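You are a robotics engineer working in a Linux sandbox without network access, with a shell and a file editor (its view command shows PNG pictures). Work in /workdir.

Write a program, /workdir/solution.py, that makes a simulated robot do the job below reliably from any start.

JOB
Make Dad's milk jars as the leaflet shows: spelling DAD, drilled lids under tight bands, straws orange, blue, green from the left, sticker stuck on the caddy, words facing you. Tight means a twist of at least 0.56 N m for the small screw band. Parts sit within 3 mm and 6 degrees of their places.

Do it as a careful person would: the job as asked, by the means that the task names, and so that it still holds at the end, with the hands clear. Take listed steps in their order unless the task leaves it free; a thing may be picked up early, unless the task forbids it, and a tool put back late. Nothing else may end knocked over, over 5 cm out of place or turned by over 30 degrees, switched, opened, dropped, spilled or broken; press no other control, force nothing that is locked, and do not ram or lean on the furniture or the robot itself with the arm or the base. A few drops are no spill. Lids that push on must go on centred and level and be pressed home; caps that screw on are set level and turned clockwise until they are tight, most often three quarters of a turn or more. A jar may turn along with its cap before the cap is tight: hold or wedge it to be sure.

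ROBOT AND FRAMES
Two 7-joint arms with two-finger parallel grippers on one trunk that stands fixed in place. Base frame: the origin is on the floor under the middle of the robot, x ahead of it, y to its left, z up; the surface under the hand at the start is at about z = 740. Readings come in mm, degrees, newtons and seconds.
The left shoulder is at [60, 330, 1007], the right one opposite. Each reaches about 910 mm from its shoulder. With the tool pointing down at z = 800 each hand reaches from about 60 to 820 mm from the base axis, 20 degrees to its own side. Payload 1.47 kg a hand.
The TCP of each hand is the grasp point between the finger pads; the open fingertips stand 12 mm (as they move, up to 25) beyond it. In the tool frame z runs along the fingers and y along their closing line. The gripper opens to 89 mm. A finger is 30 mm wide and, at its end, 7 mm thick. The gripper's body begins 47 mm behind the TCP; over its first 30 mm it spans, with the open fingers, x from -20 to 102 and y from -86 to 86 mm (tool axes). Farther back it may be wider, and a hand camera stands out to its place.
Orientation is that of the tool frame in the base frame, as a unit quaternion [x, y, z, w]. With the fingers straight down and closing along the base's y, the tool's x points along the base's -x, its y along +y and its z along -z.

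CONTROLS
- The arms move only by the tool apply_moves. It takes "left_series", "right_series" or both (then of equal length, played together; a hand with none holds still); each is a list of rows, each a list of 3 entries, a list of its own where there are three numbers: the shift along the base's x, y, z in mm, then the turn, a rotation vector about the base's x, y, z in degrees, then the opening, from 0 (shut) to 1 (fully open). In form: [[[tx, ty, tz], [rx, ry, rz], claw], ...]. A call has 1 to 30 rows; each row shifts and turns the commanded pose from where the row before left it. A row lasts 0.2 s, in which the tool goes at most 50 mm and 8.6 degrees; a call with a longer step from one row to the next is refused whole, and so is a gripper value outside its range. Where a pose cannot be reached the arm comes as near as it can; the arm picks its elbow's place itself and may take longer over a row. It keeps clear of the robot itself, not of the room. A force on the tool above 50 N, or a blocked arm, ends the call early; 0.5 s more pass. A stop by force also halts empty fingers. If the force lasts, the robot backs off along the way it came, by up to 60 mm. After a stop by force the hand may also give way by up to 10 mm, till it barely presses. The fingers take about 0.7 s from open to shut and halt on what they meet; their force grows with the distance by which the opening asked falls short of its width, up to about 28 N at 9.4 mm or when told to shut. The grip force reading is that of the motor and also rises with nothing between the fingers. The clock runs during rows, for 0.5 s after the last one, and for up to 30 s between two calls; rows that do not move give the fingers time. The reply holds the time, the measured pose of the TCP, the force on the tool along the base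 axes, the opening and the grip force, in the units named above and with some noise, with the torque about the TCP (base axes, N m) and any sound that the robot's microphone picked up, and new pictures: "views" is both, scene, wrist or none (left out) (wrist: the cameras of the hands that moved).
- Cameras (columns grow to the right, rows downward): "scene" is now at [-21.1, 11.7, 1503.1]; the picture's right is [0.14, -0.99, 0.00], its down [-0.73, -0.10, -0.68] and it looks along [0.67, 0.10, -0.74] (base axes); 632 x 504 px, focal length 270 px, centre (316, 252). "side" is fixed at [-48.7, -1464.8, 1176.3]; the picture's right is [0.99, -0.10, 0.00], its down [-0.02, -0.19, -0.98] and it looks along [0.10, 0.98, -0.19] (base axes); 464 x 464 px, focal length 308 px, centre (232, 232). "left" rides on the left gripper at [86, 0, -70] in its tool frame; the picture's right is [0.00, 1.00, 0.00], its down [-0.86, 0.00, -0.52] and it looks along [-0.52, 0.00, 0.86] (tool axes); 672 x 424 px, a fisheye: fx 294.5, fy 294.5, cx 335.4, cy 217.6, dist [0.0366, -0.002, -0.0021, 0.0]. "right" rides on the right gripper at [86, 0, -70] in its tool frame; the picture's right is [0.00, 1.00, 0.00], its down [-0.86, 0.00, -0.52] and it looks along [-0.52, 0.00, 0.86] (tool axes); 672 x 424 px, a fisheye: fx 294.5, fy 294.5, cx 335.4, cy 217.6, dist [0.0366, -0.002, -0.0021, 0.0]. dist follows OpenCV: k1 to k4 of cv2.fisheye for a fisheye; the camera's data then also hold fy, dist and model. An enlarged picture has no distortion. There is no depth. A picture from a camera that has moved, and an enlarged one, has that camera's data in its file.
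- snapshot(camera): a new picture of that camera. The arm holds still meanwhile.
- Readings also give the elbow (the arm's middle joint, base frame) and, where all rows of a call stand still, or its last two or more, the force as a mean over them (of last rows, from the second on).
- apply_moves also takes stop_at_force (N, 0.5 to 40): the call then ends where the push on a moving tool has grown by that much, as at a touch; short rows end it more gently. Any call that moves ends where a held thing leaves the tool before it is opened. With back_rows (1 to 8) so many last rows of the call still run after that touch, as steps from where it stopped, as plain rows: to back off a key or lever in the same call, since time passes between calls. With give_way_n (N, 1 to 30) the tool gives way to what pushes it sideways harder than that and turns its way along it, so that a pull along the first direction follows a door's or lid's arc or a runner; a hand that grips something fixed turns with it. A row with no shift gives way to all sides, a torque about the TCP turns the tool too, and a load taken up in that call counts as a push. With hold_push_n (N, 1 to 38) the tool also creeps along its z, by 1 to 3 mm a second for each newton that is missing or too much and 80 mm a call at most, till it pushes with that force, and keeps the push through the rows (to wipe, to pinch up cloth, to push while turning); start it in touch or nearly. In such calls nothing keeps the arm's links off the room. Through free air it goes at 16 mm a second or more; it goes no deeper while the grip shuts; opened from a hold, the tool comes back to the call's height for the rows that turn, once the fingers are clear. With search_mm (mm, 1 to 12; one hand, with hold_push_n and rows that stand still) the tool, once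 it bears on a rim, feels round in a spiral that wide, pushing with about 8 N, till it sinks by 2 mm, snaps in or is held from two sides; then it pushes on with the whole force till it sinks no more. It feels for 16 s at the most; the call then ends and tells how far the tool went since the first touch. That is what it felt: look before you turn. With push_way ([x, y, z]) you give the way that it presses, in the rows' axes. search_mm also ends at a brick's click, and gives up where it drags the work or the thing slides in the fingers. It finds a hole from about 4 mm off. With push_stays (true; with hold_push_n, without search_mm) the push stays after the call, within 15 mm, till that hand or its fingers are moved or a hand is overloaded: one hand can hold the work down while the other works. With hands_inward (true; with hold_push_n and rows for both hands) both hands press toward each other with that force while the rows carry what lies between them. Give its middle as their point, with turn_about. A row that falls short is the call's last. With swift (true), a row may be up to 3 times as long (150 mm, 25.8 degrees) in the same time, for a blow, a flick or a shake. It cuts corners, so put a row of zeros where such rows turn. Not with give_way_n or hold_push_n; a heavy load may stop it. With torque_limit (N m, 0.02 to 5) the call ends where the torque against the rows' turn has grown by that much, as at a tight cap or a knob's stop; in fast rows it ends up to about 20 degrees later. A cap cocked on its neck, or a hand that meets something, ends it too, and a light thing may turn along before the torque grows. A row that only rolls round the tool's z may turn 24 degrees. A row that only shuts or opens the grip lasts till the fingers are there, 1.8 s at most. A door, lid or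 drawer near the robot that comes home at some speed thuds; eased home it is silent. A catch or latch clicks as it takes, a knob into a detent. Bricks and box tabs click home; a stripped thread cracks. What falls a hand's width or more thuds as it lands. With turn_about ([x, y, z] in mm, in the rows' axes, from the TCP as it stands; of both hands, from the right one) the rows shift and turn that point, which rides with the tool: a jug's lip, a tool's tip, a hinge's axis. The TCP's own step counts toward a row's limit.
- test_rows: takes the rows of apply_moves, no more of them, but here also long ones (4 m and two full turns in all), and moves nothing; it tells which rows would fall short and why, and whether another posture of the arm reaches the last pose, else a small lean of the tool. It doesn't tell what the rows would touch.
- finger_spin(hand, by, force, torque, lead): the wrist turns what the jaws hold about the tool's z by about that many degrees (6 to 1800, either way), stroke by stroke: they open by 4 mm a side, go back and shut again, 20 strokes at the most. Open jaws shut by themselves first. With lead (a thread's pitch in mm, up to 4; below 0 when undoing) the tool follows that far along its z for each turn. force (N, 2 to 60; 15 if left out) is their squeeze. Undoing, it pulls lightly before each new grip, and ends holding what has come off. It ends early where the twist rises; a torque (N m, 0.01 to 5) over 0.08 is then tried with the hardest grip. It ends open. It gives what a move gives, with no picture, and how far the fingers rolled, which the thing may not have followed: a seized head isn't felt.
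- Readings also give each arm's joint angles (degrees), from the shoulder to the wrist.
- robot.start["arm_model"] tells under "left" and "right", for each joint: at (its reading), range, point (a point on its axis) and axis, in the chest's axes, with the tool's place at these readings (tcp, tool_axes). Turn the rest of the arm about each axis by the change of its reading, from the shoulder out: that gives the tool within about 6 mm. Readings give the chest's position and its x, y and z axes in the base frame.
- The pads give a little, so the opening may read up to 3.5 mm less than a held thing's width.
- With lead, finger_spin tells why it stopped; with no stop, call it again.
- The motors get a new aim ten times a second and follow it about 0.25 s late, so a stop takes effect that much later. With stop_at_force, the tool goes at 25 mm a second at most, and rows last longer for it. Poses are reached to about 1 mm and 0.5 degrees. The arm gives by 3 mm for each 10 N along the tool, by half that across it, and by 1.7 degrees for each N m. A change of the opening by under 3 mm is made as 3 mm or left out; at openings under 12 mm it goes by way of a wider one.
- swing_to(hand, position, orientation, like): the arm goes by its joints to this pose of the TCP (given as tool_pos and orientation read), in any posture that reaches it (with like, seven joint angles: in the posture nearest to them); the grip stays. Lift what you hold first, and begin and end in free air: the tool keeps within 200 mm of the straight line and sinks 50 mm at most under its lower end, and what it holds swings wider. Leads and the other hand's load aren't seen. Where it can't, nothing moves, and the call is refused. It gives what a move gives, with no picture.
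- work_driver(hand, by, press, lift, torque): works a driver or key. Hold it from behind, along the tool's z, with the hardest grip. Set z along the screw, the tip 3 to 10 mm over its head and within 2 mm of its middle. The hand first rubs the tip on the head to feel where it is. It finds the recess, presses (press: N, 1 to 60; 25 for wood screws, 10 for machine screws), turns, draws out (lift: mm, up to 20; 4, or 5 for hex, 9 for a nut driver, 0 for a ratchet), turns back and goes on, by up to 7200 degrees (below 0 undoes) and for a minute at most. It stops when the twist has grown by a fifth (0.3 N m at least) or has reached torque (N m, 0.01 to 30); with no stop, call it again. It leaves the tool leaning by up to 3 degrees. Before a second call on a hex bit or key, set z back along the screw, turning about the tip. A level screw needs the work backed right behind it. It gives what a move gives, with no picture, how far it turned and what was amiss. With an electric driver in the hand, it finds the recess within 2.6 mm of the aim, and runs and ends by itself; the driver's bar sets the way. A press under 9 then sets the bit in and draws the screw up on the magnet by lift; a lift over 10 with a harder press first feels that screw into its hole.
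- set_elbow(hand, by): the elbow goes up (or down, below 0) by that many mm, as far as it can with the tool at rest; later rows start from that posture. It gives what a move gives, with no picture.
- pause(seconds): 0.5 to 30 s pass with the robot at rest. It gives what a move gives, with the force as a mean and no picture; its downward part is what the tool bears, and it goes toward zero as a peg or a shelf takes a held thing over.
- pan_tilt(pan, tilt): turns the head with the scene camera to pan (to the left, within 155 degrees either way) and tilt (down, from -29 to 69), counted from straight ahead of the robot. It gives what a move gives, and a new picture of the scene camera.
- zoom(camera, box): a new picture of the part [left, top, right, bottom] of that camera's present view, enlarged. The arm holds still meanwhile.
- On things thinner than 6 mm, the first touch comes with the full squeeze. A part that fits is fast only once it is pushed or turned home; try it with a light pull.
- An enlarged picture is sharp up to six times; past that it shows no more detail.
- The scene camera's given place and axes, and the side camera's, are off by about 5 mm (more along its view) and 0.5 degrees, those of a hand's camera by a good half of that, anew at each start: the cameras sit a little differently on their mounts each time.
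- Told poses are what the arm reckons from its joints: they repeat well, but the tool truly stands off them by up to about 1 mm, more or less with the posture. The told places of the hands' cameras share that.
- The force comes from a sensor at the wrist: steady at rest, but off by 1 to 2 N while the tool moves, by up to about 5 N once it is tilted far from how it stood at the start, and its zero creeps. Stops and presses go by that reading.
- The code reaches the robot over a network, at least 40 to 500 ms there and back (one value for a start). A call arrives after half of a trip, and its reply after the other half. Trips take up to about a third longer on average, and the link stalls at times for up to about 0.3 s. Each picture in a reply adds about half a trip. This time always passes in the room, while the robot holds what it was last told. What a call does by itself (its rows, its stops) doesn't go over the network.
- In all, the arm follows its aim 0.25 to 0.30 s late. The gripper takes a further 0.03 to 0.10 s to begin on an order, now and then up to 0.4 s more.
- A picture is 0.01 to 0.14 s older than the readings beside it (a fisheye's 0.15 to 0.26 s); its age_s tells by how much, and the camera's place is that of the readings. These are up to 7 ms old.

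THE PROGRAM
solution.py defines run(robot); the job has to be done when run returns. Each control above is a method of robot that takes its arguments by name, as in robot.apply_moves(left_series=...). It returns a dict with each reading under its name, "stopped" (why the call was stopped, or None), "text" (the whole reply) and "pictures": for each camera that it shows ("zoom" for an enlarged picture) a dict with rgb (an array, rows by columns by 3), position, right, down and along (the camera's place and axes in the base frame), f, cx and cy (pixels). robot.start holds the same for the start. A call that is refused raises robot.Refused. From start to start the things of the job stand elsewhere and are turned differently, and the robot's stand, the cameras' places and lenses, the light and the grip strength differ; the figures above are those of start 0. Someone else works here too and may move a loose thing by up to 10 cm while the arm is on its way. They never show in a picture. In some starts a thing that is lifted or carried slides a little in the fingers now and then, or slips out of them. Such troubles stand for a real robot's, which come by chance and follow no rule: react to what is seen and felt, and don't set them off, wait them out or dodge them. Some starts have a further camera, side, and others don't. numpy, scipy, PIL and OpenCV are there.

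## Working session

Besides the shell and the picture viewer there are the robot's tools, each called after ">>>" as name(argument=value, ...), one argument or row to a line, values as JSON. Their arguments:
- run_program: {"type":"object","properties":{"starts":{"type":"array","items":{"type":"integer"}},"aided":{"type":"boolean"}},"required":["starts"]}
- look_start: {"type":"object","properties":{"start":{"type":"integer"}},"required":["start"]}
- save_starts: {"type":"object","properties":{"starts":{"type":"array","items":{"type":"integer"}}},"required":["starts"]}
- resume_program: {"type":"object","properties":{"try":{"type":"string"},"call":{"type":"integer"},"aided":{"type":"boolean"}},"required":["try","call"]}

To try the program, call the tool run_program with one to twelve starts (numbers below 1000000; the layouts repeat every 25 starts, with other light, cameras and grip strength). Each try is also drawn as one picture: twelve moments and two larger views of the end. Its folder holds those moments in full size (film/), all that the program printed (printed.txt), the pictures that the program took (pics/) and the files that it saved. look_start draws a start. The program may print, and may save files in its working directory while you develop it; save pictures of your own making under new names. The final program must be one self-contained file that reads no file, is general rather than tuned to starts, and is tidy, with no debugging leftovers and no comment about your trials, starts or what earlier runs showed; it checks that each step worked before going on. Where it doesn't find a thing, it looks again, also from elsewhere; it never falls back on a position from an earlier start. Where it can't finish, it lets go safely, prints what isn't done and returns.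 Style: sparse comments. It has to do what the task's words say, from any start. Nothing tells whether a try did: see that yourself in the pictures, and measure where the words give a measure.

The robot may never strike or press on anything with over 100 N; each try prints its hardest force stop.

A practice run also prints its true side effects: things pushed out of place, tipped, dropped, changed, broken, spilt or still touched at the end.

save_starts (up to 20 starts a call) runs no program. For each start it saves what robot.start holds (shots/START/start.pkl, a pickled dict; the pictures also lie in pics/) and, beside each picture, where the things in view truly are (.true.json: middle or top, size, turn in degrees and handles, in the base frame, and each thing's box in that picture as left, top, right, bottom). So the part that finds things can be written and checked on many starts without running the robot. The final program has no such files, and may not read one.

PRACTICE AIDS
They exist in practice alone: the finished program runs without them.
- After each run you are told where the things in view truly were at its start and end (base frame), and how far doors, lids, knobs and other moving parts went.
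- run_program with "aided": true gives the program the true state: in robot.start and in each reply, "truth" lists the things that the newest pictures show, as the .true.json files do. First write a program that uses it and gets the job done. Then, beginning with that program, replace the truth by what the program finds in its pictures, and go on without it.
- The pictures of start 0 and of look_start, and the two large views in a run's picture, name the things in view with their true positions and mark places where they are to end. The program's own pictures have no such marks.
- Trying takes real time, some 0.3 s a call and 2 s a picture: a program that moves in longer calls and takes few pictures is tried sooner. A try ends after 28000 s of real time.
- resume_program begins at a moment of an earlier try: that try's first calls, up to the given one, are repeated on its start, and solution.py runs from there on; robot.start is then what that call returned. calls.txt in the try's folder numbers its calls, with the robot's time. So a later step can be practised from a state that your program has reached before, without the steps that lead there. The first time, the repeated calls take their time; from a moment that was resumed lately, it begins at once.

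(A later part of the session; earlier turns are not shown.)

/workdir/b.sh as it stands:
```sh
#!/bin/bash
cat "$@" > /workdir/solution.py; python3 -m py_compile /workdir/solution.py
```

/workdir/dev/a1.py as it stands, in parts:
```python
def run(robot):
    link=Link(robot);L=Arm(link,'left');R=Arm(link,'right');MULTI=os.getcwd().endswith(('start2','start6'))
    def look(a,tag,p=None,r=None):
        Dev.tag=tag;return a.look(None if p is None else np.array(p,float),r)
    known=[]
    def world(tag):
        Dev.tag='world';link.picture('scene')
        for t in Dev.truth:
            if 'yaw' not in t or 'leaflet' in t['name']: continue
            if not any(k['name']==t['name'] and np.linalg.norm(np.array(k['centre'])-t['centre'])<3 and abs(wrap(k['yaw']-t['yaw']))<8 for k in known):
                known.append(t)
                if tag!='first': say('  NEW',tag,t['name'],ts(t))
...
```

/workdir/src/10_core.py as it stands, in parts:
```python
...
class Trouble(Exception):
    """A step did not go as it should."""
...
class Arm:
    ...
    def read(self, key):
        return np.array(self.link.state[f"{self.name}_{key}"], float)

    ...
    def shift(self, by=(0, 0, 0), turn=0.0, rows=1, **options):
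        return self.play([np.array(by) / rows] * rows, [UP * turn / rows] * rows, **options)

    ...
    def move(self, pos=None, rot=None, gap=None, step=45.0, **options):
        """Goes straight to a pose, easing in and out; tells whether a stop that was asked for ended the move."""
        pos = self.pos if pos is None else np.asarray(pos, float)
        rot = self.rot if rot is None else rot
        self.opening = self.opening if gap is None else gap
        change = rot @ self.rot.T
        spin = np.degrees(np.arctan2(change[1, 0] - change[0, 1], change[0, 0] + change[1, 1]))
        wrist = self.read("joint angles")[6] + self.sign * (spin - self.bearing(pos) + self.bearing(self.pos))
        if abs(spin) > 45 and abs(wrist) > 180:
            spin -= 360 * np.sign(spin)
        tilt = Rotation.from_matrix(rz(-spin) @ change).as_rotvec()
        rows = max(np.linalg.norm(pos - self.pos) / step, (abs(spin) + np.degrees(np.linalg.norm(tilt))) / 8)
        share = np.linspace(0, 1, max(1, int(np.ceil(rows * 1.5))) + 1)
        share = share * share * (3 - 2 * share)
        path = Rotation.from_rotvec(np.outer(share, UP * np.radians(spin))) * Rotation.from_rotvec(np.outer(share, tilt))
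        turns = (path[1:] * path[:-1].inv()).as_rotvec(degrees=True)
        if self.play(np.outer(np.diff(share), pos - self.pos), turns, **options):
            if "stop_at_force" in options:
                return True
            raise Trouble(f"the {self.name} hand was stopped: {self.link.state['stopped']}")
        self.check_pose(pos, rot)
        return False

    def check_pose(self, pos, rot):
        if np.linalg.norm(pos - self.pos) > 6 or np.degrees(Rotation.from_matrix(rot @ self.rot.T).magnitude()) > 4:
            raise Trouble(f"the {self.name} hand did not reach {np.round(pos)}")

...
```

>>> run_program(
  starts=[6,10],
  aided=true,
)

```text
start 6: the program crashed; ended at 109 s after 84 calls; force stops 0; side effects: sip sticker is still touched; picture: runs/021_start6/film.png
truly, at the start (base frame, mm): oak jar caddy middle [609.0, -78.0, 757.0], turned -85.0 degrees; small mason jar middle [595.0, 220.0, 793.0], turned -90.0 degrees; small drilled lid middle [656.0, -289.0, 759.0], turned -92.0 degrees; striped straw middle [760.0, 200.0, 825.0], turned -90.0 degrees; small mason jar middle [610.0, 127.0, 793.0], turned -90.0 degrees; small drilled lid middle [653.0, -380.0, 759.0], turned -92.0 degrees; striped straw middle [760.0, 320.0, 825.0], turned -90.0 degrees; small mason jar middle [577.0, 322.0, 793.0], turned 111.0 degrees; small drilled lid middle [650.0, -472.0, 759.0], turned -92.0 degrees; striped straw middle [760.0, 260.0, 825.0], turned -90.0 degrees; speech bubble sticker middle [563.0, -361.0, 786.0], turned -92.0 degrees; small screw band middle [743.0, -291.0, 753.0], turned -92.0 degrees; small screw band middle [737.0, -475.0, 753.0], turned -92.0 degrees; small screw band middle [740.0, -383.0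, 753.0], turned -92.0 degrees; lid tray middle [648.0, -383.0, 763.0], turned -92.0 degrees; jar tray middle [655.0, 220.0, 760.0], turned -90.0 degrees
truly, at the end (base frame, mm): oak jar caddy middle [440.0, -78.0, 757.0], turned -90.0 degrees; small mason jar middle [595.0, 220.0, 793.0], turned -90.0 degrees; small drilled lid middle [656.0, -288.0, 759.0], turned -92.0 degrees; small mason jar middle [610.0, 127.0, 793.0], turned -90.0 degrees; small drilled lid middle [653.0, -380.0, 759.0], turned -92.0 degrees; striped straw middle [760.0, 320.0, 825.0], turned -90.0 degrees; small mason jar middle [577.0, 322.0, 793.0], turned 111.0 degrees; small drilled lid middle [650.0, -472.0, 759.0], turned -92.0 degrees; striped straw middle [760.0, 260.0, 825.0], turned -90.0 degrees; speech bubble sticker middle [564.0, -362.0, 824.0], turned -91.0 degrees; small screw band middle [743.0, -291.0, 753.0], turned -92.0 degrees; small screw band middle [737.0, -475.0, 753.0], turned -92.0 degrees; small screw band middle [740.0, -383.0, 753.0], turned -92.0 degrees; lid tray middle [648.0, -383.0, 763.0], turned -92.0 degrees; milk jar leaflet middle [920.0, -92.0, 873.0], turned -92.0 degrees; oak breakfast board middle [615.0, -410.0, 450.0], turned -90.0 degrees
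#22 38s [609.0, -78.0] yaw -85 tilt 0 z [740.0, 774.0]
#24 43s caddy right [575.1 -82.  778.5] hd 94.8 F [-1.1 -0.5 -0.1] T [ 0.39 -0.24  0.04] gap 64.0 27.1 q [ -4  39  35 102 -30  47 -50]
#28 52s caddy in hand [ 1.7 34.2 21.3] yaw -180 tilt 0 gap 64.0 28.0
#29 56s down right [405.5 -79.7 778.4] hd 90.0 F [ 0.1  0.5 -4.6] T [-0.09  0.15 -0.01] gap 64.0 28.0 q [-10  17  44 137 -23  32 -38]
#32 59s   NEW caddy0 oak jar caddy [440.0, -78.0] yaw -90 tilt 0 z [740.0, 774.0]
#35 62s caddy [440.0, -78.0] yaw -90 tilt 0 z [740.0, 774.0]
#69 126s tray left [ 567.4 -276.2  775. ] hd -67.3 F [-1.  -0.2  0.5] T [ 0.06 -0.15  0.1 ] gap 0.0 22.0 q [ 32  64  24  69 -17  18 -16]
#70 142s tray left [ 567.  -275.8  774.9] hd -67.6 F [-0.4 -2.5 15.3] T [-0.04 -0.16  0.07] gap 0.0 21.8 q [ 32  64  24  71 -17  15 -16]
#74 156s   NEW st2 oak breakfast board [615.0, -410.0] yaw -90 tilt 0 z [440.0, 460.0]
#74 156s sticker [563.0, -361.0] yaw -92 tilt 0 z [786.0, 787.0]
#77 190s pinch right [ 532.5 -360.1  796.7] hd -92.0 F [ 0.1  0.1 -0.2] T [-0.01 -0.03 -0.02] gap 23.8 0.0 q [ 14  50 -19 151  -2 -87 105]
#78 201s pinch right [ 533.3 -359.8  800.1] hd -92.1 F [0.3 0.2 4.2] T [ 0.02 -0.22 -0.02] gap 1.6 24.3 q [ 14  50 -19 151  -1 -87 105]
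#80 254s peeled right [ 532.3 -360.   836.2] hd -92.1 F [ 0.2  0.3 -0.7] T [-0.01 -0.08 -0.04] gap 0.4 23.5 q [ 15  39 -21 156  -4 -82 103]
#83 258s   NEW st3 speech bubble sticker [563.0, -361.0] yaw -91 tilt 22 z [816.0, 831.0]
#83 258s sticker in hand [-0.2 -0.2 33. ] yaw 1 tilt 22 gap 0.4 23.5
Traceback (most recent call last):
  File "solution.py", line 327, in run
    L.move(L.pos+[0,0,100]);L.move([450,max(ymid+200,L.pos[1]),950],down(-60))
    ~~~~~~^^^^^^^^^^^^^^^^^
  File "solution.py", line 203, in move
    self.check_pose(pos, rot)
    ~~~~~~~~~~~~~~~^^^^^^^^^^
  File "solution.py", line 208, in check_pose
    raise Trouble(f"the {self.name} hand did not reach {np.round(pos)}")
<run_path>.Trouble: the left hand did not reach [ 567. -276.  875.]

start 10: the program crashed; ended at 88 s after 61 calls; force stops 0; side effects: sip sticker is still touched; picture: runs/021_start10/film.png
truly, at the start (base frame, mm): oak jar caddy middle [579.0, 67.0, 757.0], turned 25.0 degrees; small mason jar middle [592.0, 362.0, 793.0], turned -91.0 degrees; small drilled lid middle [660.0, -135.0, 759.0], turned -90.0 degrees; striped straw middle [756.0, 338.0, 825.0], turned -91.0 degrees; small mason jar middle [604.0, 268.0, 793.0], turned -91.0 degrees; small drilled lid middle [660.0, -227.0, 759.0], turned -90.0 degrees; striped straw middle [759.0, 458.0, 825.0], turned -91.0 degrees; small mason jar middle [584.0, 454.0, 793.0], turned 79.0 degrees; small drilled lid middle [660.0, -319.0, 759.0], turned -90.0 degrees; striped straw middle [758.0, 398.0, 825.0], turned -91.0 degrees; speech bubble sticker middle [570.0, -210.0, 786.0], turned -90.0 degrees; small screw band middle [747.0, -135.0, 753.0], turned -90.0 degrees; small screw band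 middle [747.0, -319.0, 753.0], turned -90.0 degrees; small screw band middle [747.0, -227.0, 753.0], turned -90.0 degrees; lid tray middle [655.0, -230.0, 763.0], turned -90.0 degrees; jar tray middle [652.0, 360.0, 760.0], turned -91.0 degrees
truly, at the end (base frame, mm): oak jar caddy middle [440.0, 68.0, 757.0], turned -90.0 degrees; small mason jar middle [592.0, 362.0, 793.0], turned -91.0 degrees; small drilled lid middle [660.0, -135.0, 759.0], turned -90.0 degrees; small mason jar middle [604.0, 268.0, 793.0], turned -91.0 degrees; small drilled lid middle [660.0, -227.0, 759.0], turned -90.0 degrees; small mason jar middle [584.0, 454.0, 793.0], turned 79.0 degrees; small drilled lid middle [660.0, -319.0, 759.0], turned -90.0 degrees; speech bubble sticker middle [570.0, -210.0, 824.0], turned -89.0 degrees; small screw band middle [747.0, -135.0, 753.0], turned -90.0 degrees; small screw band middle [747.0, -319.0, 753.0], turned -90.0 degrees; small screw band middle [747.0, -227.0, 753.0], turned -90.0 degrees; lid tray middle [655.0, -230.0, 763.0], turned -90.0 degrees; milk jar leaflet middle [920.0, 52.0, 873.0], turned -92.0 degrees; napkin middle [942.0, -273.0, 762.0], its own corners [[914.0, -173.0, 741.0], [955.0, -297.0, 741.0], [961.0, -377.0, 741.0], [885.0, -209.0, 741.0]], 24% lying open
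#21 33s [579.0, 67.0] yaw 25 tilt 0 z [740.0, 774.0]
#23 38s caddy right [593.2  35.9 778.5] hd 25.2 F [ 0.   1.8 -0.3] T [-0.02 -0.11  0.  ] gap 64.0 28.1 q [  8  55  38  78 -36  60  28]
#27 53s caddy in hand [ -0.5 -34.2  20.7] yaw 0 tilt 0 gap 64.0 28.0
#28 56s down right [405.4  67.7 778.6] hd -89.8 F [-0.3 -0.5 -4.9] T [0.07 0.1  0.01] gap 64.0 27.6 q [ 26  29  25 115 -18  40 152]
#31 59s   NEW caddy0 oak jar caddy [440.0, 68.0] yaw -90 tilt 0 z [740.0, 774.0]
#35 68s caddy [440.0, 68.0] yaw -90 tilt 0 z [740.0, 774.0]
#46 97s tray left [ 570.5 -125.6  774.9] hd -65.0 F [-0.5  0.3  0.7] T [ 0.02 -0.03  0.05] gap 0.0 22.5 q [ 19  46  24 103  12   3 -44]
#47 113s tray left [ 570.3 -125.5  774.6] hd -65.5 F [-1.3  0.7 18.6] T [-0.02  0.02  0.07] gap 0.0 22.5 q [ 18  46  26 104  12   1 -45]
#51 131s sticker [570.0, -210.0] yaw -90 tilt 0 z [786.0, 787.0]
#54 166s pinch right [ 539.8 -209.4  797.1] hd -90.1 F [ 2.3  3.4 -1.5] T [-0.21 -0.1  -0.47] gap 24.4 0.0 q [-98 -70 127 151  16 -61 152]
#55 181s pinch right [ 540.6 -210.   801. ] hd -89.9 F [3.3 3.8 4. ] T [-0.2  -0.31 -0.49] gap 1.3 24.0 q [-98 -71 127 151  16 -62 152]
#57 235s peeled right [ 538.9 -209.5  837.2] hd -89.8 F [ 2.7  3.7 -1.4] T [-0.22 -0.07 -0.5 ] gap 0.5 23.5 q [-95 -63 121 155  10 -60 149]
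#60 245s   NEW st3 speech bubble sticker [569.0, -210.0] yaw -90 tilt 22 z [817.0, 832.0]
#60 245s sticker in hand [ 0.6  0.  32.5] yaw 0 tilt 22 gap 0.5 23.5
Traceback (most recent call last):
  File "solution.py", line 327, in run
    L.move(L.pos+[0,0,100]);L.move([450,max(ymid+200,L.pos[1]),950],down(-60))
    ~~~~~~^^^^^^^^^^^^^^^^^
  File "solution.py", line 203, in move
    self.check_pose(pos, rot)
    ~~~~~~~~~~~~~~~^^^^^^^^^^
  File "solution.py", line 208, in check_pose
    raise Trouble(f"the {self.name} hand did not reach {np.round(pos)}")
<run_path>.Trouble: the left hand did not reach [ 570. -126.  875.]
```

```bash
cd /workdir; for R in $(ls -d runs/* | tail -2); do echo == $R; cat $R/printed.txt | cut -c1-200; done
```

```text
== runs/021_start10
#21 33s [579.0, 67.0] yaw 25 tilt 0 z [740.0, 774.0]
#23 38s caddy right [593.2  35.9 778.5] hd 25.2 F [ 0.   1.8 -0.3] T [-0.02 -0.11  0.  ] gap 64.0 28.1 q [  8  55  38  78 -36  60  28]
#27 53s caddy in hand [ -0.5 -34.2  20.7] yaw 0 tilt 0 gap 64.0 28.0
#28 56s down right [405.4  67.7 778.6] hd -89.8 F [-0.3 -0.5 -4.9] T [0.07 0.1  0.01] gap 64.0 27.6 q [ 26  29  25 115 -18  40 152]
#31 59s   NEW caddy0 oak jar caddy [440.0, 68.0] yaw -90 tilt 0 z [740.0, 774.0]
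#35 68s caddy [440.0, 68.0] yaw -90 tilt 0 z [740.0, 774.0]
#46 97s tray left [ 570.5 -125.6  774.9] hd -65.0 F [-0.5  0.3  0.7] T [ 0.02 -0.03  0.05] gap 0.0 22.5 q [ 19  46  24 103  12   3 -44]
#47 113s tray left [ 570.3 -125.5  774.6] hd -65.5 F [-1.3  0.7 18.6] T [-0.02  0.02  0.07] gap 0.0 22.5 q [ 18  46  26 104  12   1 -45]
#51 131s sticker [570.0, -210.0] yaw -90 tilt 0 z [786.0, 787.0]
#54 166s pinch right [ 539.8 -209.4  797.1] hd -90.1 F [ 2.3  3.4 -1.5] T [-0.21 -0.1  -0.47] gap 24.4 0.0 q [-98 -70 127 151  16 -61 152]
#55 181s pinch right [ 540.6 -210.   801. ] hd -89.9 F [3.3 3.8 4. ] T [-0.2  -0.31 -0.49] gap 1.3 24.0 q [-98 -71 127 151  16 -62 152]
#57 235s peeled right [ 538.9 -209.5  837.2] hd -89.8 F [ 2.7  3.7 -1.4] T [-0.22 -0.07 -0.5 ] gap 0.5 23.5 q [-95 -63 121 155  10 -60 149]
#60 245s   NEW st3 speech bubble sticker [569.0, -210.0] yaw -90 tilt 22 z [817.0, 832.0]
#60 245s sticker in hand [ 0.6  0.  32.5] yaw 0 tilt 22 gap 0.5 23.5
Traceback (most recent call last):
  File "solution.py", line 327, in run
    L.move(L.pos+[0,0,100]);L.move([450,max(ymid+200,L.pos[1]),950],down(-60))
    ~~~~~~^^^^^^^^^^^^^^^^^
  File "solution.py", line 203, in move
    self.check_pose(pos, rot)
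    ~~~~~~~~~~~~~~~^^^^^^^^^^
  File "solution.py", line 208, in check_pose
    raise Trouble(f"the {self.name} hand did not reach {np.round(pos)}")
<run_path>.Trouble: the left hand did not reach [ 570. -126.  875.]
== runs/021_start6
#22 38s [609.0, -78.0] yaw -85 tilt 0 z [740.0, 774.0]
#24 43s caddy right [575.1 -82.  778.5] hd 94.8 F [-1.1 -0.5 -0.1] T [ 0.39 -0.24  0.04] gap 64.0 27.1 q [ -4  39  35 102 -30  47 -50]
#28 52s caddy in hand [ 1.7 34.2 21.3] yaw -180 tilt 0 gap 64.0 28.0
#29 56s down right [405.5 -79.7 778.4] hd 90.0 F [ 0.1  0.5 -4.6] T [-0.09  0.15 -0.01] gap 64.0 28.0 q [-10  17  44 137 -23  32 -38]
#32 59s   NEW caddy0 oak jar caddy [440.0, -78.0] yaw -90 tilt 0 z [740.0, 774.0]
#35 62s caddy [440.0, -78.0] yaw -90 tilt 0 z [740.0, 774.0]
#69 126s tray left [ 567.4 -276.2  775. ] hd -67.3 F [-1.  -0.2  0.5] T [ 0.06 -0.15  0.1 ] gap 0.0 22.0 q [ 32  64  24  69 -17  18 -16]
#70 142s tray left [ 567.  -275.8  774.9] hd -67.6 F [-0.4 -2.5 15.3] T [-0.04 -0.16  0.07] gap 0.0 21.8 q [ 32  64  24  71 -17  15 -16]
#74 156s   NEW st2 oak breakfast board [615.0, -410.0] yaw -90 tilt 0 z [440.0, 460.0]
#74 156s sticker [563.0, -361.0] yaw -92 tilt 0 z [786.0, 787.0]
#77 190s pinch right [ 532.5 -360.1  796.7] hd -92.0 F [ 0.1  0.1 -0.2] T [-0.01 -0.03 -0.02] gap 23.8 0.0 q [ 14  50 -19 151  -2 -87 105]
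#78 201s pinch right [ 533.3 -359.8  800.1] hd -92.1 F [0.3 0.2 4.2] T [ 0.02 -0.22 -0.02] gap 1.6 24.3 q [ 14  50 -19 151  -1 -87 105]
#80 254s peeled right [ 532.3 -360.   836.2] hd -92.1 F [ 0.2  0.3 -0.7] T [-0.01 -0.08 -0.04] gap 0.4 23.5 q [ 15  39 -21 156  -4 -82 103]
#83 258s   NEW st3 speech bubble sticker [563.0, -361.0] yaw -91 tilt 22 z [816.0, 831.0]
#83 258s sticker in hand [-0.2 -0.2 33. ] yaw 1 tilt 22 gap 0.4 23.5
Traceback (most recent call last):
  File "solution.py", line 327, in run
    L.move(L.pos+[0,0,100]);L.move([450,max(ymid+200,L.pos[1]),950],down(-60))
    ~~~~~~^^^^^^^^^^^^^^^^^
  File "solution.py", line 203, in move
    self.check_pose(pos, rot)
    ~~~~~~~~~~~~~~~^^^^^^^^^^
  File "solution.py", line 208, in check_pose
    raise Trouble(f"the {self.name} hand did not reach {np.round(pos)}")
<run_path>.Trouble: the left hand did not reach [ 567. -276.  875.]
```

```bash
cd /workdir; python3 - <<'E'
s=open('src/10_core.py').read()
s=s.replace("""            raise Trouble(f"the {self.name} hand was stopped: {self.link.state['stopped']}")
        self.check_pose(pos, rot)
""","""            raise Trouble(f"the {self.name} hand was stopped: {self.link.state['stopped']}")
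        if 3 < np.linalg.norm(pos - self.pos) < 25 and not options:
            self.shift(pos - self.pos)
        self.check_pose(pos, rot)
""")
open('src/10_core.py','w').write(s)
s=open('dev/a1.py').read()
s=s.replace("('start2','start6')","('start2','start6')").replace("'leaflet' in t['name']","'leaflet' in t['name'] or 'board' in t['name']")
open('dev/a1.py','w').write(s)
E
./b.sh src/10_core.py src/80_log.py dev/a1.py
```

```text
(no output)
```

>>> run_program(
  starts=[6,10],
  aided=true,
)

```text
start 6: the program crashed; ended at 155 s after 116 calls; force stops 0; side effects: sip caddy is still touched; sip sticker is still touched; picture: runs/022_start6/film.png
truly, at the start (base frame, mm): oak jar caddy middle [609.0, -78.0, 757.0], turned -85.0 degrees; small mason jar middle [595.0, 220.0, 793.0], turned -90.0 degrees; small drilled lid middle [656.0, -289.0, 759.0], turned -92.0 degrees; striped straw middle [760.0, 200.0, 825.0], turned -90.0 degrees; small mason jar middle [610.0, 127.0, 793.0], turned -90.0 degrees; small drilled lid middle [653.0, -380.0, 759.0], turned -92.0 degrees; striped straw middle [760.0, 320.0, 825.0], turned -90.0 degrees; small mason jar middle [577.0, 322.0, 793.0], turned 111.0 degrees; small drilled lid middle [650.0, -472.0, 759.0], turned -92.0 degrees; striped straw middle [760.0, 260.0, 825.0], turned -90.0 degrees; speech bubble sticker middle [563.0, -361.0, 786.0], turned -92.0 degrees; small screw band middle [743.0, -291.0, 753.0], turned -92.0 degrees; small screw band middle [737.0, -475.0, 753.0], turned -92.0 degrees; small screw band middle [740.0, -383.0, 753.0], turned -92.0 degrees; lid tray middle [648.0, -383.0, 763.0], turned -92.0 degrees; jar tray middle [655.0, 220.0, 760.0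], turned -90.0 degrees
truly, at the end (base frame, mm): oak jar caddy middle [441.0, -79.0, 757.0], turned -90.0 degrees; small mason jar middle [595.0, 220.0, 793.0], turned -90.0 degrees; small drilled lid middle [656.0, -289.0, 759.0], turned -92.0 degrees; small mason jar middle [610.0, 127.0, 793.0], turned -90.0 degrees; small drilled lid middle [653.0, -380.0, 759.0], turned -92.0 degrees; small mason jar middle [577.0, 322.0, 793.0], turned 111.0 degrees; small drilled lid middle [650.0, -472.0, 759.0], turned -92.0 degrees; speech bubble sticker middle [404.0, -80.0, 774.0], turned -84.0 degrees; small screw band middle [743.0, -291.0, 753.0], turned -92.0 degrees; small screw band middle [737.0, -475.0, 753.0], turned -92.0 degrees; small screw band middle [740.0, -383.0, 753.0], turned -92.0 degrees; lid tray middle [648.0, -383.0, 763.0], turned -92.0 degrees; jar tray middle [655.0, 220.0, 760.0], turned -90.0 degrees
0.03] gap 64.0 27.4 q [ -4  40  34 102 -29  48 -50]
#29 49s caddy in hand [ 0.9 34.3 19.6] yaw 180 tilt 0 gap 64.0 27.9
#30 52s down right [406.5 -79.7 777.2] hd 90.3 F [ 0.   0.3 -5.4] T [-0.06  0.15 -0.01] gap 64.0 28.0 q [-10  17  44 137 -23  32 -38]
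#33 56s   NEW caddy0 oak jar caddy [441.0, -79.0] yaw -90 tilt 0 z [740.0, 774.0]
#36 59s caddy [441.0, -79.0] yaw -90 tilt 0 z [740.0, 774.0]
#80 127s tray left [ 567.  -275.8  775. ] hd -67.3 F [-1.4 -0.2  0.6] T [ 0.05 -0.13  0.11] gap 0.0 22.6 q [ 32  64  24  69 -17  18 -15]
#81 143s tray left [ 566.9 -275.4  774.8] hd -67.6 F [-1.5 -0.4 16.3] T [ 0.01 -0.13  0.1 ] gap 0.0 21.8 q [ 32  64  24  70 -18  15 -15]
#85 160s sticker [563.0, -361.0] yaw -92 tilt 0 z [786.0, 787.0]
#89 200s pinch right [ 532.1 -360.   797. ] hd -91.9 F [ 0.1  0.  -0.4] T [ 0.01 -0.05  0.01] gap 23.8 0.0 q [ 16  50 -21 151  -2 -87 106]
#90 212s pinch right [ 533.7 -359.5  800.2] hd -91.9 F [0.3 0.4 4.8] T [-0.01 -0.28 -0.06] gap 1.6 24.3 q [ 16  50 -21 151  -2 -88 106]
#92 257s peeled right [ 531.8 -359.3  836.6] hd -91.9 F [ 0.2  0.  -0.1] T [ 0.01 -0.01 -0.01] gap 0.4 24.2 q [ 17  40 -23 156  -4 -82 104]
#95 262s   NEW st3 speech bubble sticker [562.0, -361.0] yaw -91 tilt 22 z [817.0, 832.0]
#95 262s sticker in hand [ 0.7  0.4 32.8] yaw 1 tilt 22 gap 0.4 24.2
#105 317s sticker in hand [ 0.7  0.3 33.1] yaw 2 tilt 22 gap 0.4 23.9
#106 319s sticker in hand [-0.3  0.3 33.1] yaw 2 tilt 22 gap 0.4 23.9
#107 321s lay right [377.7 -79.7 793.6] hd -90.1 F [0.3 0.  0.3] T [ 0.01 -0.01  0.02] gap 0.4 23.9 q [ 62  48  11 147  68 -80 101]
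#112 336s pin left [426.  -78.3 801.4] hd 90.1 F [0.  0.4 0. ] T [-0.04 -0.04  0.  ] gap 0.0 22.7 q [ 16  37  35 101 -16  56 147]
#115 348s out right [357.  -79.6 793. ] hd -90.0 F [ 0.2  0.3 -0.1] T [ 0.    0.   -0.04] gap 5.9 0.2 q [ 68  48  10 148  72 -79 103]
Traceback (most recent call last):
  File "solution.py", line 338, in run
    R.move(R.pos+[-10,-120,120]);R.park()
    ~~~~~~^^^^^^^^^^^^^^^^^^^^^^
  File "solution.py", line 205, in move
    self.check_pose(pos, rot)
    ~~~~~~~~~~~~~~~^^^^^^^^^^
  File "solution.py", line 210, in check_pose
    raise Trouble(f"the {self.name} hand did not reach {np.round(pos)}")
<run_path>.Trouble: the right hand did not reach [ 347. -200.  913.]

start 10: the program ran to its end; ended at 713 s after 440 calls; force stops 0; side effects: none; picture: runs/022_start10/film.png
truly, at the start (base frame, mm): oak jar caddy middle [579.0, 67.0, 757.0], turned 25.0 degrees; small mason jar middle [592.0, 362.0, 793.0], turned -91.0 degrees; small drilled lid middle [660.0, -135.0, 759.0], turned -90.0 degrees; striped straw middle [756.0, 338.0, 825.0], turned -91.0 degrees; small mason jar middle [604.0, 268.0, 793.0], turned -91.0 degrees; small drilled lid middle [660.0, -227.0, 759.0], turned -90.0 degrees; striped straw middle [759.0, 458.0, 825.0], turned -91.0 degrees; small mason jar middle [584.0, 454.0, 793.0], turned 79.0 degrees; small drilled lid middle [660.0, -319.0, 759.0], turned -90.0 degrees; striped straw middle [758.0, 398.0, 825.0], turned -91.0 degrees; speech bubble sticker middle [570.0, -210.0, 786.0], turned -90.0 degrees; small screw band middle [747.0, -135.0, 753.0], turned -90.0 degrees; small screw band middle [747.0, -319.0, 753.0], turned -90.0 degrees; small screw band middle [747.0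, -227.0, 753.0], turned -90.0 degrees; lid tray middle [655.0, -230.0, 763.0], turned -90.0 degrees; jar tray middle [652.0, 360.0, 760.0], turned -91.0 degrees
truly, at the end (base frame, mm): oak jar caddy middle [440.0, 68.0, 757.0], turned -90.0 degrees; small mason jar middle [465.0, -6.0, 799.0], turned -91.0 degrees; small drilled lid middle [465.0, 143.0, 847.0], turned -91.0 degrees; striped straw middle [465.0, 143.0, 832.0], turned -90.0 degrees; small mason jar middle [465.0, 68.0, 799.0], turned -92.0 degrees; small drilled lid middle [466.0, 68.0, 847.0], turned -91.0 degrees; striped straw middle [464.0, 67.0, 832.0], turned -90.0 degrees; small mason jar middle [465.0, 142.0, 799.0], turned -92.0 degrees; small drilled lid middle [465.0, -6.0, 847.0], turned -91.0 degrees; striped straw middle [464.0, -5.0, 832.0], turned -90.0 degrees; speech bubble sticker middle [402.0, 68.0, 774.0], turned -84.0 degrees; small screw band middle [465.0, 142.0, 843.0], turned -99.0 degrees; small screw band middle [466.0, -6.0, 843.0], turned -96.0 degrees; small screw band middle [466.0, 68.0, 843.0], turned -98.0 degrees
.6 -0.3 -0.1] T [0.01 0.03 0.  ] gap 51.2 27.7 q [ 28  16  11 114  -4  50 -48]
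   #366 finger_spin stopped: the twist at the wrist rose to the torque asked for
#366 1796s ['fingers rolled: 398.0', 'strokes: 5', 'stopped: the twist at the wrist rose to the torque asked for']
#368 1809s [0.68]
#372 1828s [466.0, -6.0] yaw -96 tilt 0 z [836.0, 850.0] jar [465.0, -6.0] yaw -91 tilt 0 z [752.0, 847.0]
#378 1848s   NEW bands small screw band [465.0, 142.0] yaw -99 tilt 0 z [836.0, 850.0]
#378 1848s   NEW bands small screw band [466.0, -6.0] yaw -96 tilt 0 z [836.0, 850.0]
#378 1848s   NEW bands small screw band [466.0, 68.0] yaw -98 tilt 0 z [836.0, 850.0]
#387 1861s straw left [751.7 342.6 904. ] hd 134.9 F [0.1 0.1 0.9] T [0.03 0.04 0.01] gap 6.8 27.6 q [ -4  40  -1  73  15  58 124]
#393 1876s straw in hand [14.  -0.2 78. ] yaw 134 tilt 0 gap 6.8 27.7
#394 1879s hole left [460.7 146.1 988.8] hd 134.9 F [-0.4 -0.2  1. ] T [ 0.06 -0.02  0.02] gap 6.8 27.7 q [ 10 -16  12 134  12  49 150]
#395 1888s bottom left [461.2 146.1 910.8] hd 134.9 F [0.2 0.  1. ] T [-0.01 -0.01  0.01] gap 6.8 27.7 q [ 10 -10  13 142  13  35 148]
#398 1895s ['[465.0, 143.0] yaw -90 tilt 0 z [757.0, 907.0]']
#405 1905s straw left [754.3 462.7 903.7] hd 134.9 F [0.  0.1 1. ] T [0.02 0.03 0.  ] gap 6.8 28.2 q [-12  47  -5  62  18  65 113]
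#415 1928s straw in hand [13.7  0.6 77.7] yaw 134 tilt 0 gap 6.8 27.7
#416 1932s hole left [460.9  72.5 988.4] hd 135.2 F [0.1 0.2 1. ] T [0.02 0.04 0.  ] gap 6.8 27.9 q [ 13 -10  18 128   9  47 160]
#417 1943s bottom left [460.6  71.7 910.6] hd 135.2 F [-0.1 -0.2  1.8] T [0.   0.05 0.  ] gap 6.8 27.2 q [ 13  -4  19 136   8  33 161]
#420 1954s ['[465.0, 68.0] yaw -90 tilt 0 z [757.0, 907.0]']
#425 1967s straw left [753.4 402.5 904. ] hd 135.1 F [-0.1  0.2  1.2] T [0.   0.01 0.  ] gap 6.8 27.9 q [ -9  42   0  70  15  60 119]
#432 1996s straw in hand [14.8 -0.2 77.9] yaw 134 tilt 0 gap 6.8 27.7
#433 2000s hole left [460.1  -1.4 988.1] hd 135.2 F [-0.1  0.   0.8] T [0.04 0.01 0.01] gap 6.8 27.4 q [ 17  -2  22 120   3  47 172]
#434 2012s bottom left [461.   -1.8 910.8] hd 135.1 F [-0.2 -0.3  1.3] T [ 0.06 -0.02  0.01] gap 6.8 27.3 q [ 18   4  22 127   0  34 175]
#437 2019s ['[464.0, -5.0] yaw -90 tilt 0 z [757.0, 907.0]']
#439 2024s   NEW end striped straw [465.0, 143.0] yaw -90 tilt 0 z [757.0, 907.0]
#439 2024s   NEW end striped straw [464.0, 67.0] yaw -90 tilt 0 z [757.0, 907.0]
#439 2024s   NEW end striped straw [464.0, -5.0] yaw -90 tilt 0 z [757.0, 907.0]
```

```bash
cd /workdir; for R in $(ls -d runs/* | tail -2); do echo == $R; tail -n +14 $R/printed.txt | cut -c1-190; done
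```

```text
== runs/022_start10
#62 236s sticker in hand [ 0.2 -0.3 33.9] yaw 0 tilt 22 gap 0.5 23.6
#72 294s sticker in hand [ 0.2 -0.5 33.8] yaw 2 tilt 22 gap 0.5 23.6
#73 295s sticker in hand [ 0.2 -0.5 33.8] yaw 2 tilt 22 gap 0.5 23.6
#77 303s lay right [375.6  68.2 793.4] hd -90.3 F [1.9 3.7 1.7] T [-0.24 -0.09 -0.47] gap 0.5 23.5 q [-67 -63 147 110 112 -42  69]
#82 317s pin left [424.8  68.  801.1] hd 90.1 F [-0.2  0.2  1.2] T [ 0.01 -0.07 -0.01] gap 0.0 22.4 q [ -7  22  42 124 -12  48 133]
#85 328s out right [354.6  68.6 792.9] hd -90.3 F [ 2.8  3.6 -1.2] T [-0.22 -0.01 -0.48] gap 6.5 0.1 q [-66 -62 148 111 114 -44  68]
#107 383s sticker [402.0, 68.0] yaw -84 tilt 0 z [774.0, 775.0] want [406.  68. 774.] -90.0
#113 389s   NEW j0 speech bubble sticker [402.0, 68.0] yaw -84 tilt 0 z [774.0, 775.0]
#119 402s jar left [603.9 267.8 816.4] hd 89.4 F [-0.2 -0.1  0.3] T [ 0.06 -0.11  0.  ] gap 54.3 27.4 q [-18  28  27 109 -17  47 107]
#121 407s jar in hand [ 1.   0.3 22.6] yaw 180 tilt 0 gap 54.3 27.8
#124 415s   NEW jar carried small mason jar [456.0, 269.0] yaw -91 tilt 0 z [785.0, 880.0]
#133 435s jar in hand [ 0.3  0.9 22.6] yaw 179 tilt 0 gap 54.3 28.3
#134 441s in left [465.5  67.4 822.3] hd 89.8 F [ 0.1  0.  -1.9] T [0.02 0.   0.  ] gap 54.3 27.1 q [ -6  19  40 124 -19  43 136]
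#137 445s   NEW jar in small mason jar [466.0, 68.0] yaw -90 tilt 0 z [752.0, 847.0]
#143 460s jar left [591.3 362.5 816.5] hd 89.0 F [-0.4  0.1  0.6] T [ 0.   -0.05  0.  ] gap 54.3 27.9 q [-30  26  29 112 -17  46  98]
#145 464s jar in hand [-0.4 -0.3 23.7] yaw -180 tilt 0 gap 54.3 27.6
#148 473s   NEW jar carried small mason jar [455.0, 327.0] yaw -90 tilt 0 z [785.0, 880.0]
#156 497s jar in hand [-1.2 -0.2 22.9] yaw -180 tilt 0 gap 54.3 28.5
#157 504s in left [466.   -5.9 822.4] hd 90.0 F [-0.1  0.3 -1.8] T [-0.04 -0.02  0.  ] gap 54.3 28.1 q [ -4  31  47 113 -30  50 150]
#160 507s   NEW jar in small mason jar [466.0, -7.0] yaw -90 tilt 0 z [752.0, 847.0]
#174 540s jar left [583.5 454.4 815.7] hd -101.1 F [0.2 0.3 0.3] T [-0.05 -0.04  0.01] gap 54.3 28.2 q [-69  49  67 108 -52  61 -82]
#176 545s jar in hand [-0.1 -0.6 22.1] yaw -180 tilt 0 gap 54.3 28.2
#186 585s jar in hand [ 0.   0.3 21.9] yaw -180 tilt 1 gap 54.3 27.8
#187 590s in left [465.8 142.4 821.4] hd 89.9 F [-0.4  0.  -2. ] T [ 0.01 -0.06  0.  ] gap 54.3 27.8 q [-108  -13  133  132   15   40  104]
#190 594s   NEW jar in small mason jar [466.0, 142.0] yaw -90 tilt 0 z [752.0, 847.0]
#206 623s drilled right [ 660.4 -135.2  779.2] hd 90.1 F [-0.2 -0.3 -0.1] T [ 0.04 -0.02  0.  ] gap 46.8 27.2 q [ 12  44   8  85  -7  51 -68]
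#208 628s drilled in hand [ 0.1 -0.3 19.7] yaw 180 tilt 0 gap 46.8 27.5
#214 650s lid in hand [-0.3 -0.2 19.2] yaw 180 tilt 0 gap 46.8 28.3
#215 653s lid on right [466.6 142.6 867.9] hd 90.1 F [-0.2  0.2 -0.5] T [-0.04 -0.03  0.  ] gap 46.8 27.9 q [ 38  36  14  84 -10  61 -35]
#218 657s [467.0, 142.0] yaw -90 tilt 0 z [846.0, 849.0] jar [466.0, 142.0] yaw -90 tilt 0 z [752.0, 847.0]
#229 674s drilled right [ 660.5 -227.   779.3] hd 90.2 F [-0.2 -0.1 -0.4] T [ 0.01 -0.03 -0.01] gap 46.8 28.6 q [  5  40   6  92  -5  48 -77]
#231 679s drilled in hand [-1.4  0.4 19.9] yaw 180 tilt 0 gap 46.8 27.9
#239 701s lid in hand [-1.4  0.2 20.9] yaw 180 tilt 0 gap 46.8 27.7
#240 705s lid on right [466.2  68.7 867.6] hd 90.2 F [ 0.2  0.  -0.3] T [-0.01  0.03  0.  ] gap 46.8 27.9 q [ 31  25  16 101  -8  55 -40]
#243 709s [466.0, 68.0] yaw -90 tilt 0 z [846.0, 849.0] jar [466.0, 68.0] yaw -90 tilt 0 z [752.0, 847.0]
#254 725s drilled right [ 661.  -318.5  778.7] hd 89.8 F [-0.2  0.  -0.3] T [-0.01 -0.02  0.  ] gap 46.8 27.4 q [ -2  38   4  95  -3  47 -87]
#256 729s drilled in hand [-0.1  0.1 19.5] yaw -180 tilt 1 gap 46.8 28.0
#264 751s lid in hand [ 0.4 -0.5 19.6] yaw -180 tilt 1 gap 46.8 27.7
#265 757s lid on right [466.2  -6.  866.3] hd 90.0 F [ 0.2  0.  -0.3] T [-0.01  0.04 -0.01] gap 46.8 28.3 q [ 22  17  18 114  -7  50 -46]
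#268 762s [466.0, -6.0] yaw -90 tilt 0 z [846.0, 849.0] jar [466.0, -7.0] yaw -90 tilt 0 z [752.0, 847.0]
#270 766s   NEW lids small drilled lid [467.0, 142.0] yaw -90 tilt 0 z [846.0, 849.0]
#270 766s   NEW lids small drilled lid [466.0, 68.0] yaw -90 tilt 0 z [846.0, 849.0]
#270 766s   NEW lids small drilled lid [466.0, -6.0] yaw -90 tilt 0 z [846.0, 849.0]
#276 787s hold left [390.4 190.2 792.2] hd 5.0 F [-1.9  2.8 16.3] T [-0.08  0.06  0.06] gap 0.0 15.1 q [ 10  10 -14 151  79  60 -68]
#287 836s band right [ 748.1 -134.9  771.2] hd 90.0 F [ 0.1  0.1 -0.3] T [-0.03  0.02  0.  ] gap 51.2 27.6 q [ 15  68   2  42  -2  69 -74]
#289 844s band in hand [-0.4  0.  16.5] yaw -180 tilt 0 gap 51.2 27.9
#293 877s band in hand [-0.   0.5 16.9] yaw 180 tilt 0 gap 51.2 27.6
#299 900s band touch right [467.3 142.4 872.9] hd 90.2 F [ 0.4  0.1 -0.2] T [-0.03  0.06  0.  ] gap 51.2 27.9 q [ 44  35   8  84  -6  61 -38]
#302 915s   pushed right [467.3 142.4 872.9] hd 90.0 F [0.5 0.2 1.6] T [ 0.02  0.05 -0.01] gap 51.2 27.5 q [ 44  35   8  84  -6  61 -38]
#303 916s   contact dir [-0.01  0.06  0.  ] [467.0, 142.0] yaw -90 tilt 1 z [848.0, 863.0] [466.0, 142.0] yaw -90 tilt 0 z [845.0, 848.0]
#310 944s band touch right [466.5 142.5 864.9] hd 90.0 F [ 0.3  0.2 -0.3] T [-0.02  0.03  0.01] gap 51.2 27.7 q [ 43  36   8  85  -5  60 -38]
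   #311 finger_spin stopped: the twist at the wrist rose to the torque asked for
#311 1104s ['fingers rolled: 399.0', 'strokes: 5', 'stopped: the twist at the wrist rose to the torque asked for']
#314 1122s [0.27, 0.98]
#318 1139s [465.0, 142.0] yaw -100 tilt 0 z [836.0, 850.0] jar [465.0, 142.0] yaw -92 tilt 0 z [752.0, 847.0]
#326 1198s band right [ 747.6 -226.7  771.9] hd 89.8 F [0.8 0.2 1.6] T [-0.03  0.05  0.  ] gap 51.2 27.9 q [  8  60   0  58   0  62 -81]
#328 1208s band in hand [-0.9  0.7 18.9] yaw -180 tilt 0 gap 51.2 27.6
#332 1250s band in hand [-0.7 -0.3 19.3] yaw -180 tilt 0 gap 51.2 27.3
#338 1275s band touch right [466.3  67.3 866.4] hd 89.8 F [0.6 0.3 0. ] T [-0.02  0.04  0.01] gap 51.2 28.0 q [ 35  25  11 102  -5  54 -42]
   #339 finger_spin stopped: the twist at the wrist rose to the torque asked for
#339 1461s ['fingers rolled: 398.0', 'strokes: 5', 'stopped: the twist at the wrist rose to the torque asked for']
#342 1479s [0.32, 0.74]
#346 1495s [466.0, 68.0] yaw -98 tilt 0 z [836.0, 850.0] jar [466.0, 68.0] yaw -92 tilt 0 z [752.0, 847.0]
#353 1543s band right [ 748.4 -319.2  772.2] hd 90.1 F [ 0.5  0.  -0.6] T [-0.01  0.06  0.  ] gap 51.2 27.7 q [  2  58  -2  62   2  61 -90]
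#355 1552s band in hand [ 0.4 -0.3 18.6] yaw 180 tilt 0 gap 51.2 28.2
#359 1588s band in hand [-0.4  0.1 19.4] yaw 180 tilt 0 gap 51.2 27.3
#365 1616s band touch right [466.1  -5.9 866.9] hd 90.0 F [ 0.6 -0.3 -0.1] T [0.01 0.03 0.  ] gap 51.2 27.7 q [ 28  16  11 114  -4  50 -48]
   #366 finger_spin stopped: the twist at the wrist rose to the torque asked for
#366 1796s ['fingers rolled: 398.0', 'strokes: 5', 'stopped: the twist at the wrist rose to the torque asked for']
#368 1809s [0.68]
#372 1828s [466.0, -6.0] yaw -96 tilt 0 z [836.0, 850.0] jar [465.0, -6.0] yaw -91 tilt 0 z [752.0, 847.0]
#378 1848s   NEW bands small screw band [465.0, 142.0] yaw -99 tilt 0 z [836.0, 850.0]
#378 1848s   NEW bands small screw band [466.0, -6.0] yaw -96 tilt 0 z [836.0, 850.0]
#378 1848s   NEW bands small screw band [466.0, 68.0] yaw -98 tilt 0 z [836.0, 850.0]
#387 1861s straw left [751.7 342.6 904. ] hd 134.9 F [0.1 0.1 0.9] T [0.03 0.04 0.01] gap 6.8 27.6 q [ -4  40  -1  73  15  58 124]
#393 1876s straw in hand [14.  -0.2 78. ] yaw 134 tilt 0 gap 6.8 27.7
#394 1879s hole left [460.7 146.1 988.8] hd 134.9 F [-0.4 -0.2  1. ] T [ 0.06 -0.02  0.02] gap 6.8 27.7 q [ 10 -16  12 134  12  49 150]
#395 1888s bottom left [461.2 146.1 910.8] hd 134.9 F [0.2 0.  1. ] T [-0.01 -0.01  0.01] gap 6.8 27.7 q [ 10 -10  13 142  13  35 148]
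#398 1895s ['[465.0, 143.0] yaw -90 tilt 0 z [757.0, 907.0]']
#405 1905s straw left [754.3 462.7 903.7] hd 134.9 F [0.  0.1 1. ] T [0.02 0.03 0.  ] gap 6.8 28.2 q [-12  47  -5  62  18  65 113]
#415 1928s straw in hand [13.7  0.6 77.7] yaw 134 tilt 0 gap 6.8 27.7
#416 1932s hole left [460.9  72.5 988.4] hd 135.2 F [0.1 0.2 1. ] T [0.02 0.04 0.  ] gap 6.8 27.9 q [ 13 -10  18 128   9  47 160]
#417 1943s bottom left [460.6  71.7 910.6] hd 135.2 F [-0.1 -0.2  1.8] T [0.   0.05 0.  ] gap 6.8 27.2 q [ 13  -4  19 136   8  33 161]
#420 1954s ['[465.0, 68.0] yaw -90 tilt 0 z [757.0, 907.0]']
#425 1967s straw left [753.4 402.5 904. ] hd 135.1 F [-0.1  0.2  1.2] T [0.   0.01 0.  ] gap 6.8 27.9 q [ -9  42   0  70  15  60 119]
#432 1996s straw in hand [14.8 -0.2 77.9] yaw 134 tilt 0 gap 6.8 27.7
#433 2000s hole left [460.1  -1.4 988.1] hd 135.2 F [-0.1  0.   0.8] T [0.04 0.01 0.01] gap 6.8 27.4 q [ 17  -2  22 120   3  47 172]
#434 2012s bottom left [461.   -1.8 910.8] hd 135.1 F [-0.2 -0.3  1.3] T [ 0.06 -0.02  0.01] gap 6.8 27.3 q [ 18   4  22 127   0  34 175]
#437 2019s ['[464.0, -5.0] yaw -90 tilt 0 z [757.0, 907.0]']
#439 2024s   NEW end striped straw [465.0, 143.0] yaw -90 tilt 0 z [757.0, 907.0]
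#439 2024s   NEW end striped straw [464.0, 67.0] yaw -90 tilt 0 z [757.0, 907.0]
#439 2024s   NEW end striped straw [464.0, -5.0] yaw -90 tilt 0 z [757.0, 907.0]
== runs/022_start6
#95 262s sticker in hand [ 0.7  0.4 32.8] yaw 1 tilt 22 gap 0.4 24.2
#105 317s sticker in hand [ 0.7  0.3 33.1] yaw 2 tilt 22 gap 0.4 23.9
#106 319s sticker in hand [-0.3  0.3 33.1] yaw 2 tilt 22 gap 0.4 23.9
#107 321s lay right [377.7 -79.7 793.6] hd -90.1 F [0.3 0.  0.3] T [ 0.01 -0.01  0.02] gap 0.4 23.9 q [ 62  48  11 147  68 -80 101]
#112 336s pin left [426.  -78.3 801.4] hd 90.1 F [0.  0.4 0. ] T [-0.04 -0.04  0.  ] gap 0.0 22.7 q [ 16  37  35 101 -16  56 147]
#115 348s out right [357.  -79.6 793. ] hd -90.0 F [ 0.2  0.3 -0.1] T [ 0.    0.   -0.04] gap 5.9 0.2 q [ 68  48  10 148  72 -79 103]
Traceback (most recent call last):
  File "solution.py", line 338, in run
    R.move(R.pos+[-10,-120,120]);R.park()
    ~~~~~~^^^^^^^^^^^^^^^^^^^^^^
  File "solution.py", line 205, in move
    self.check_pose(pos, rot)
    ~~~~~~~~~~~~~~~^^^^^^^^^^
  File "solution.py", line 210, in check_pose
    raise Trouble(f"the {self.name} hand did not reach {np.round(pos)}")
<run_path>.Trouble: the right hand did not reach [ 347. -200.  913.]
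```

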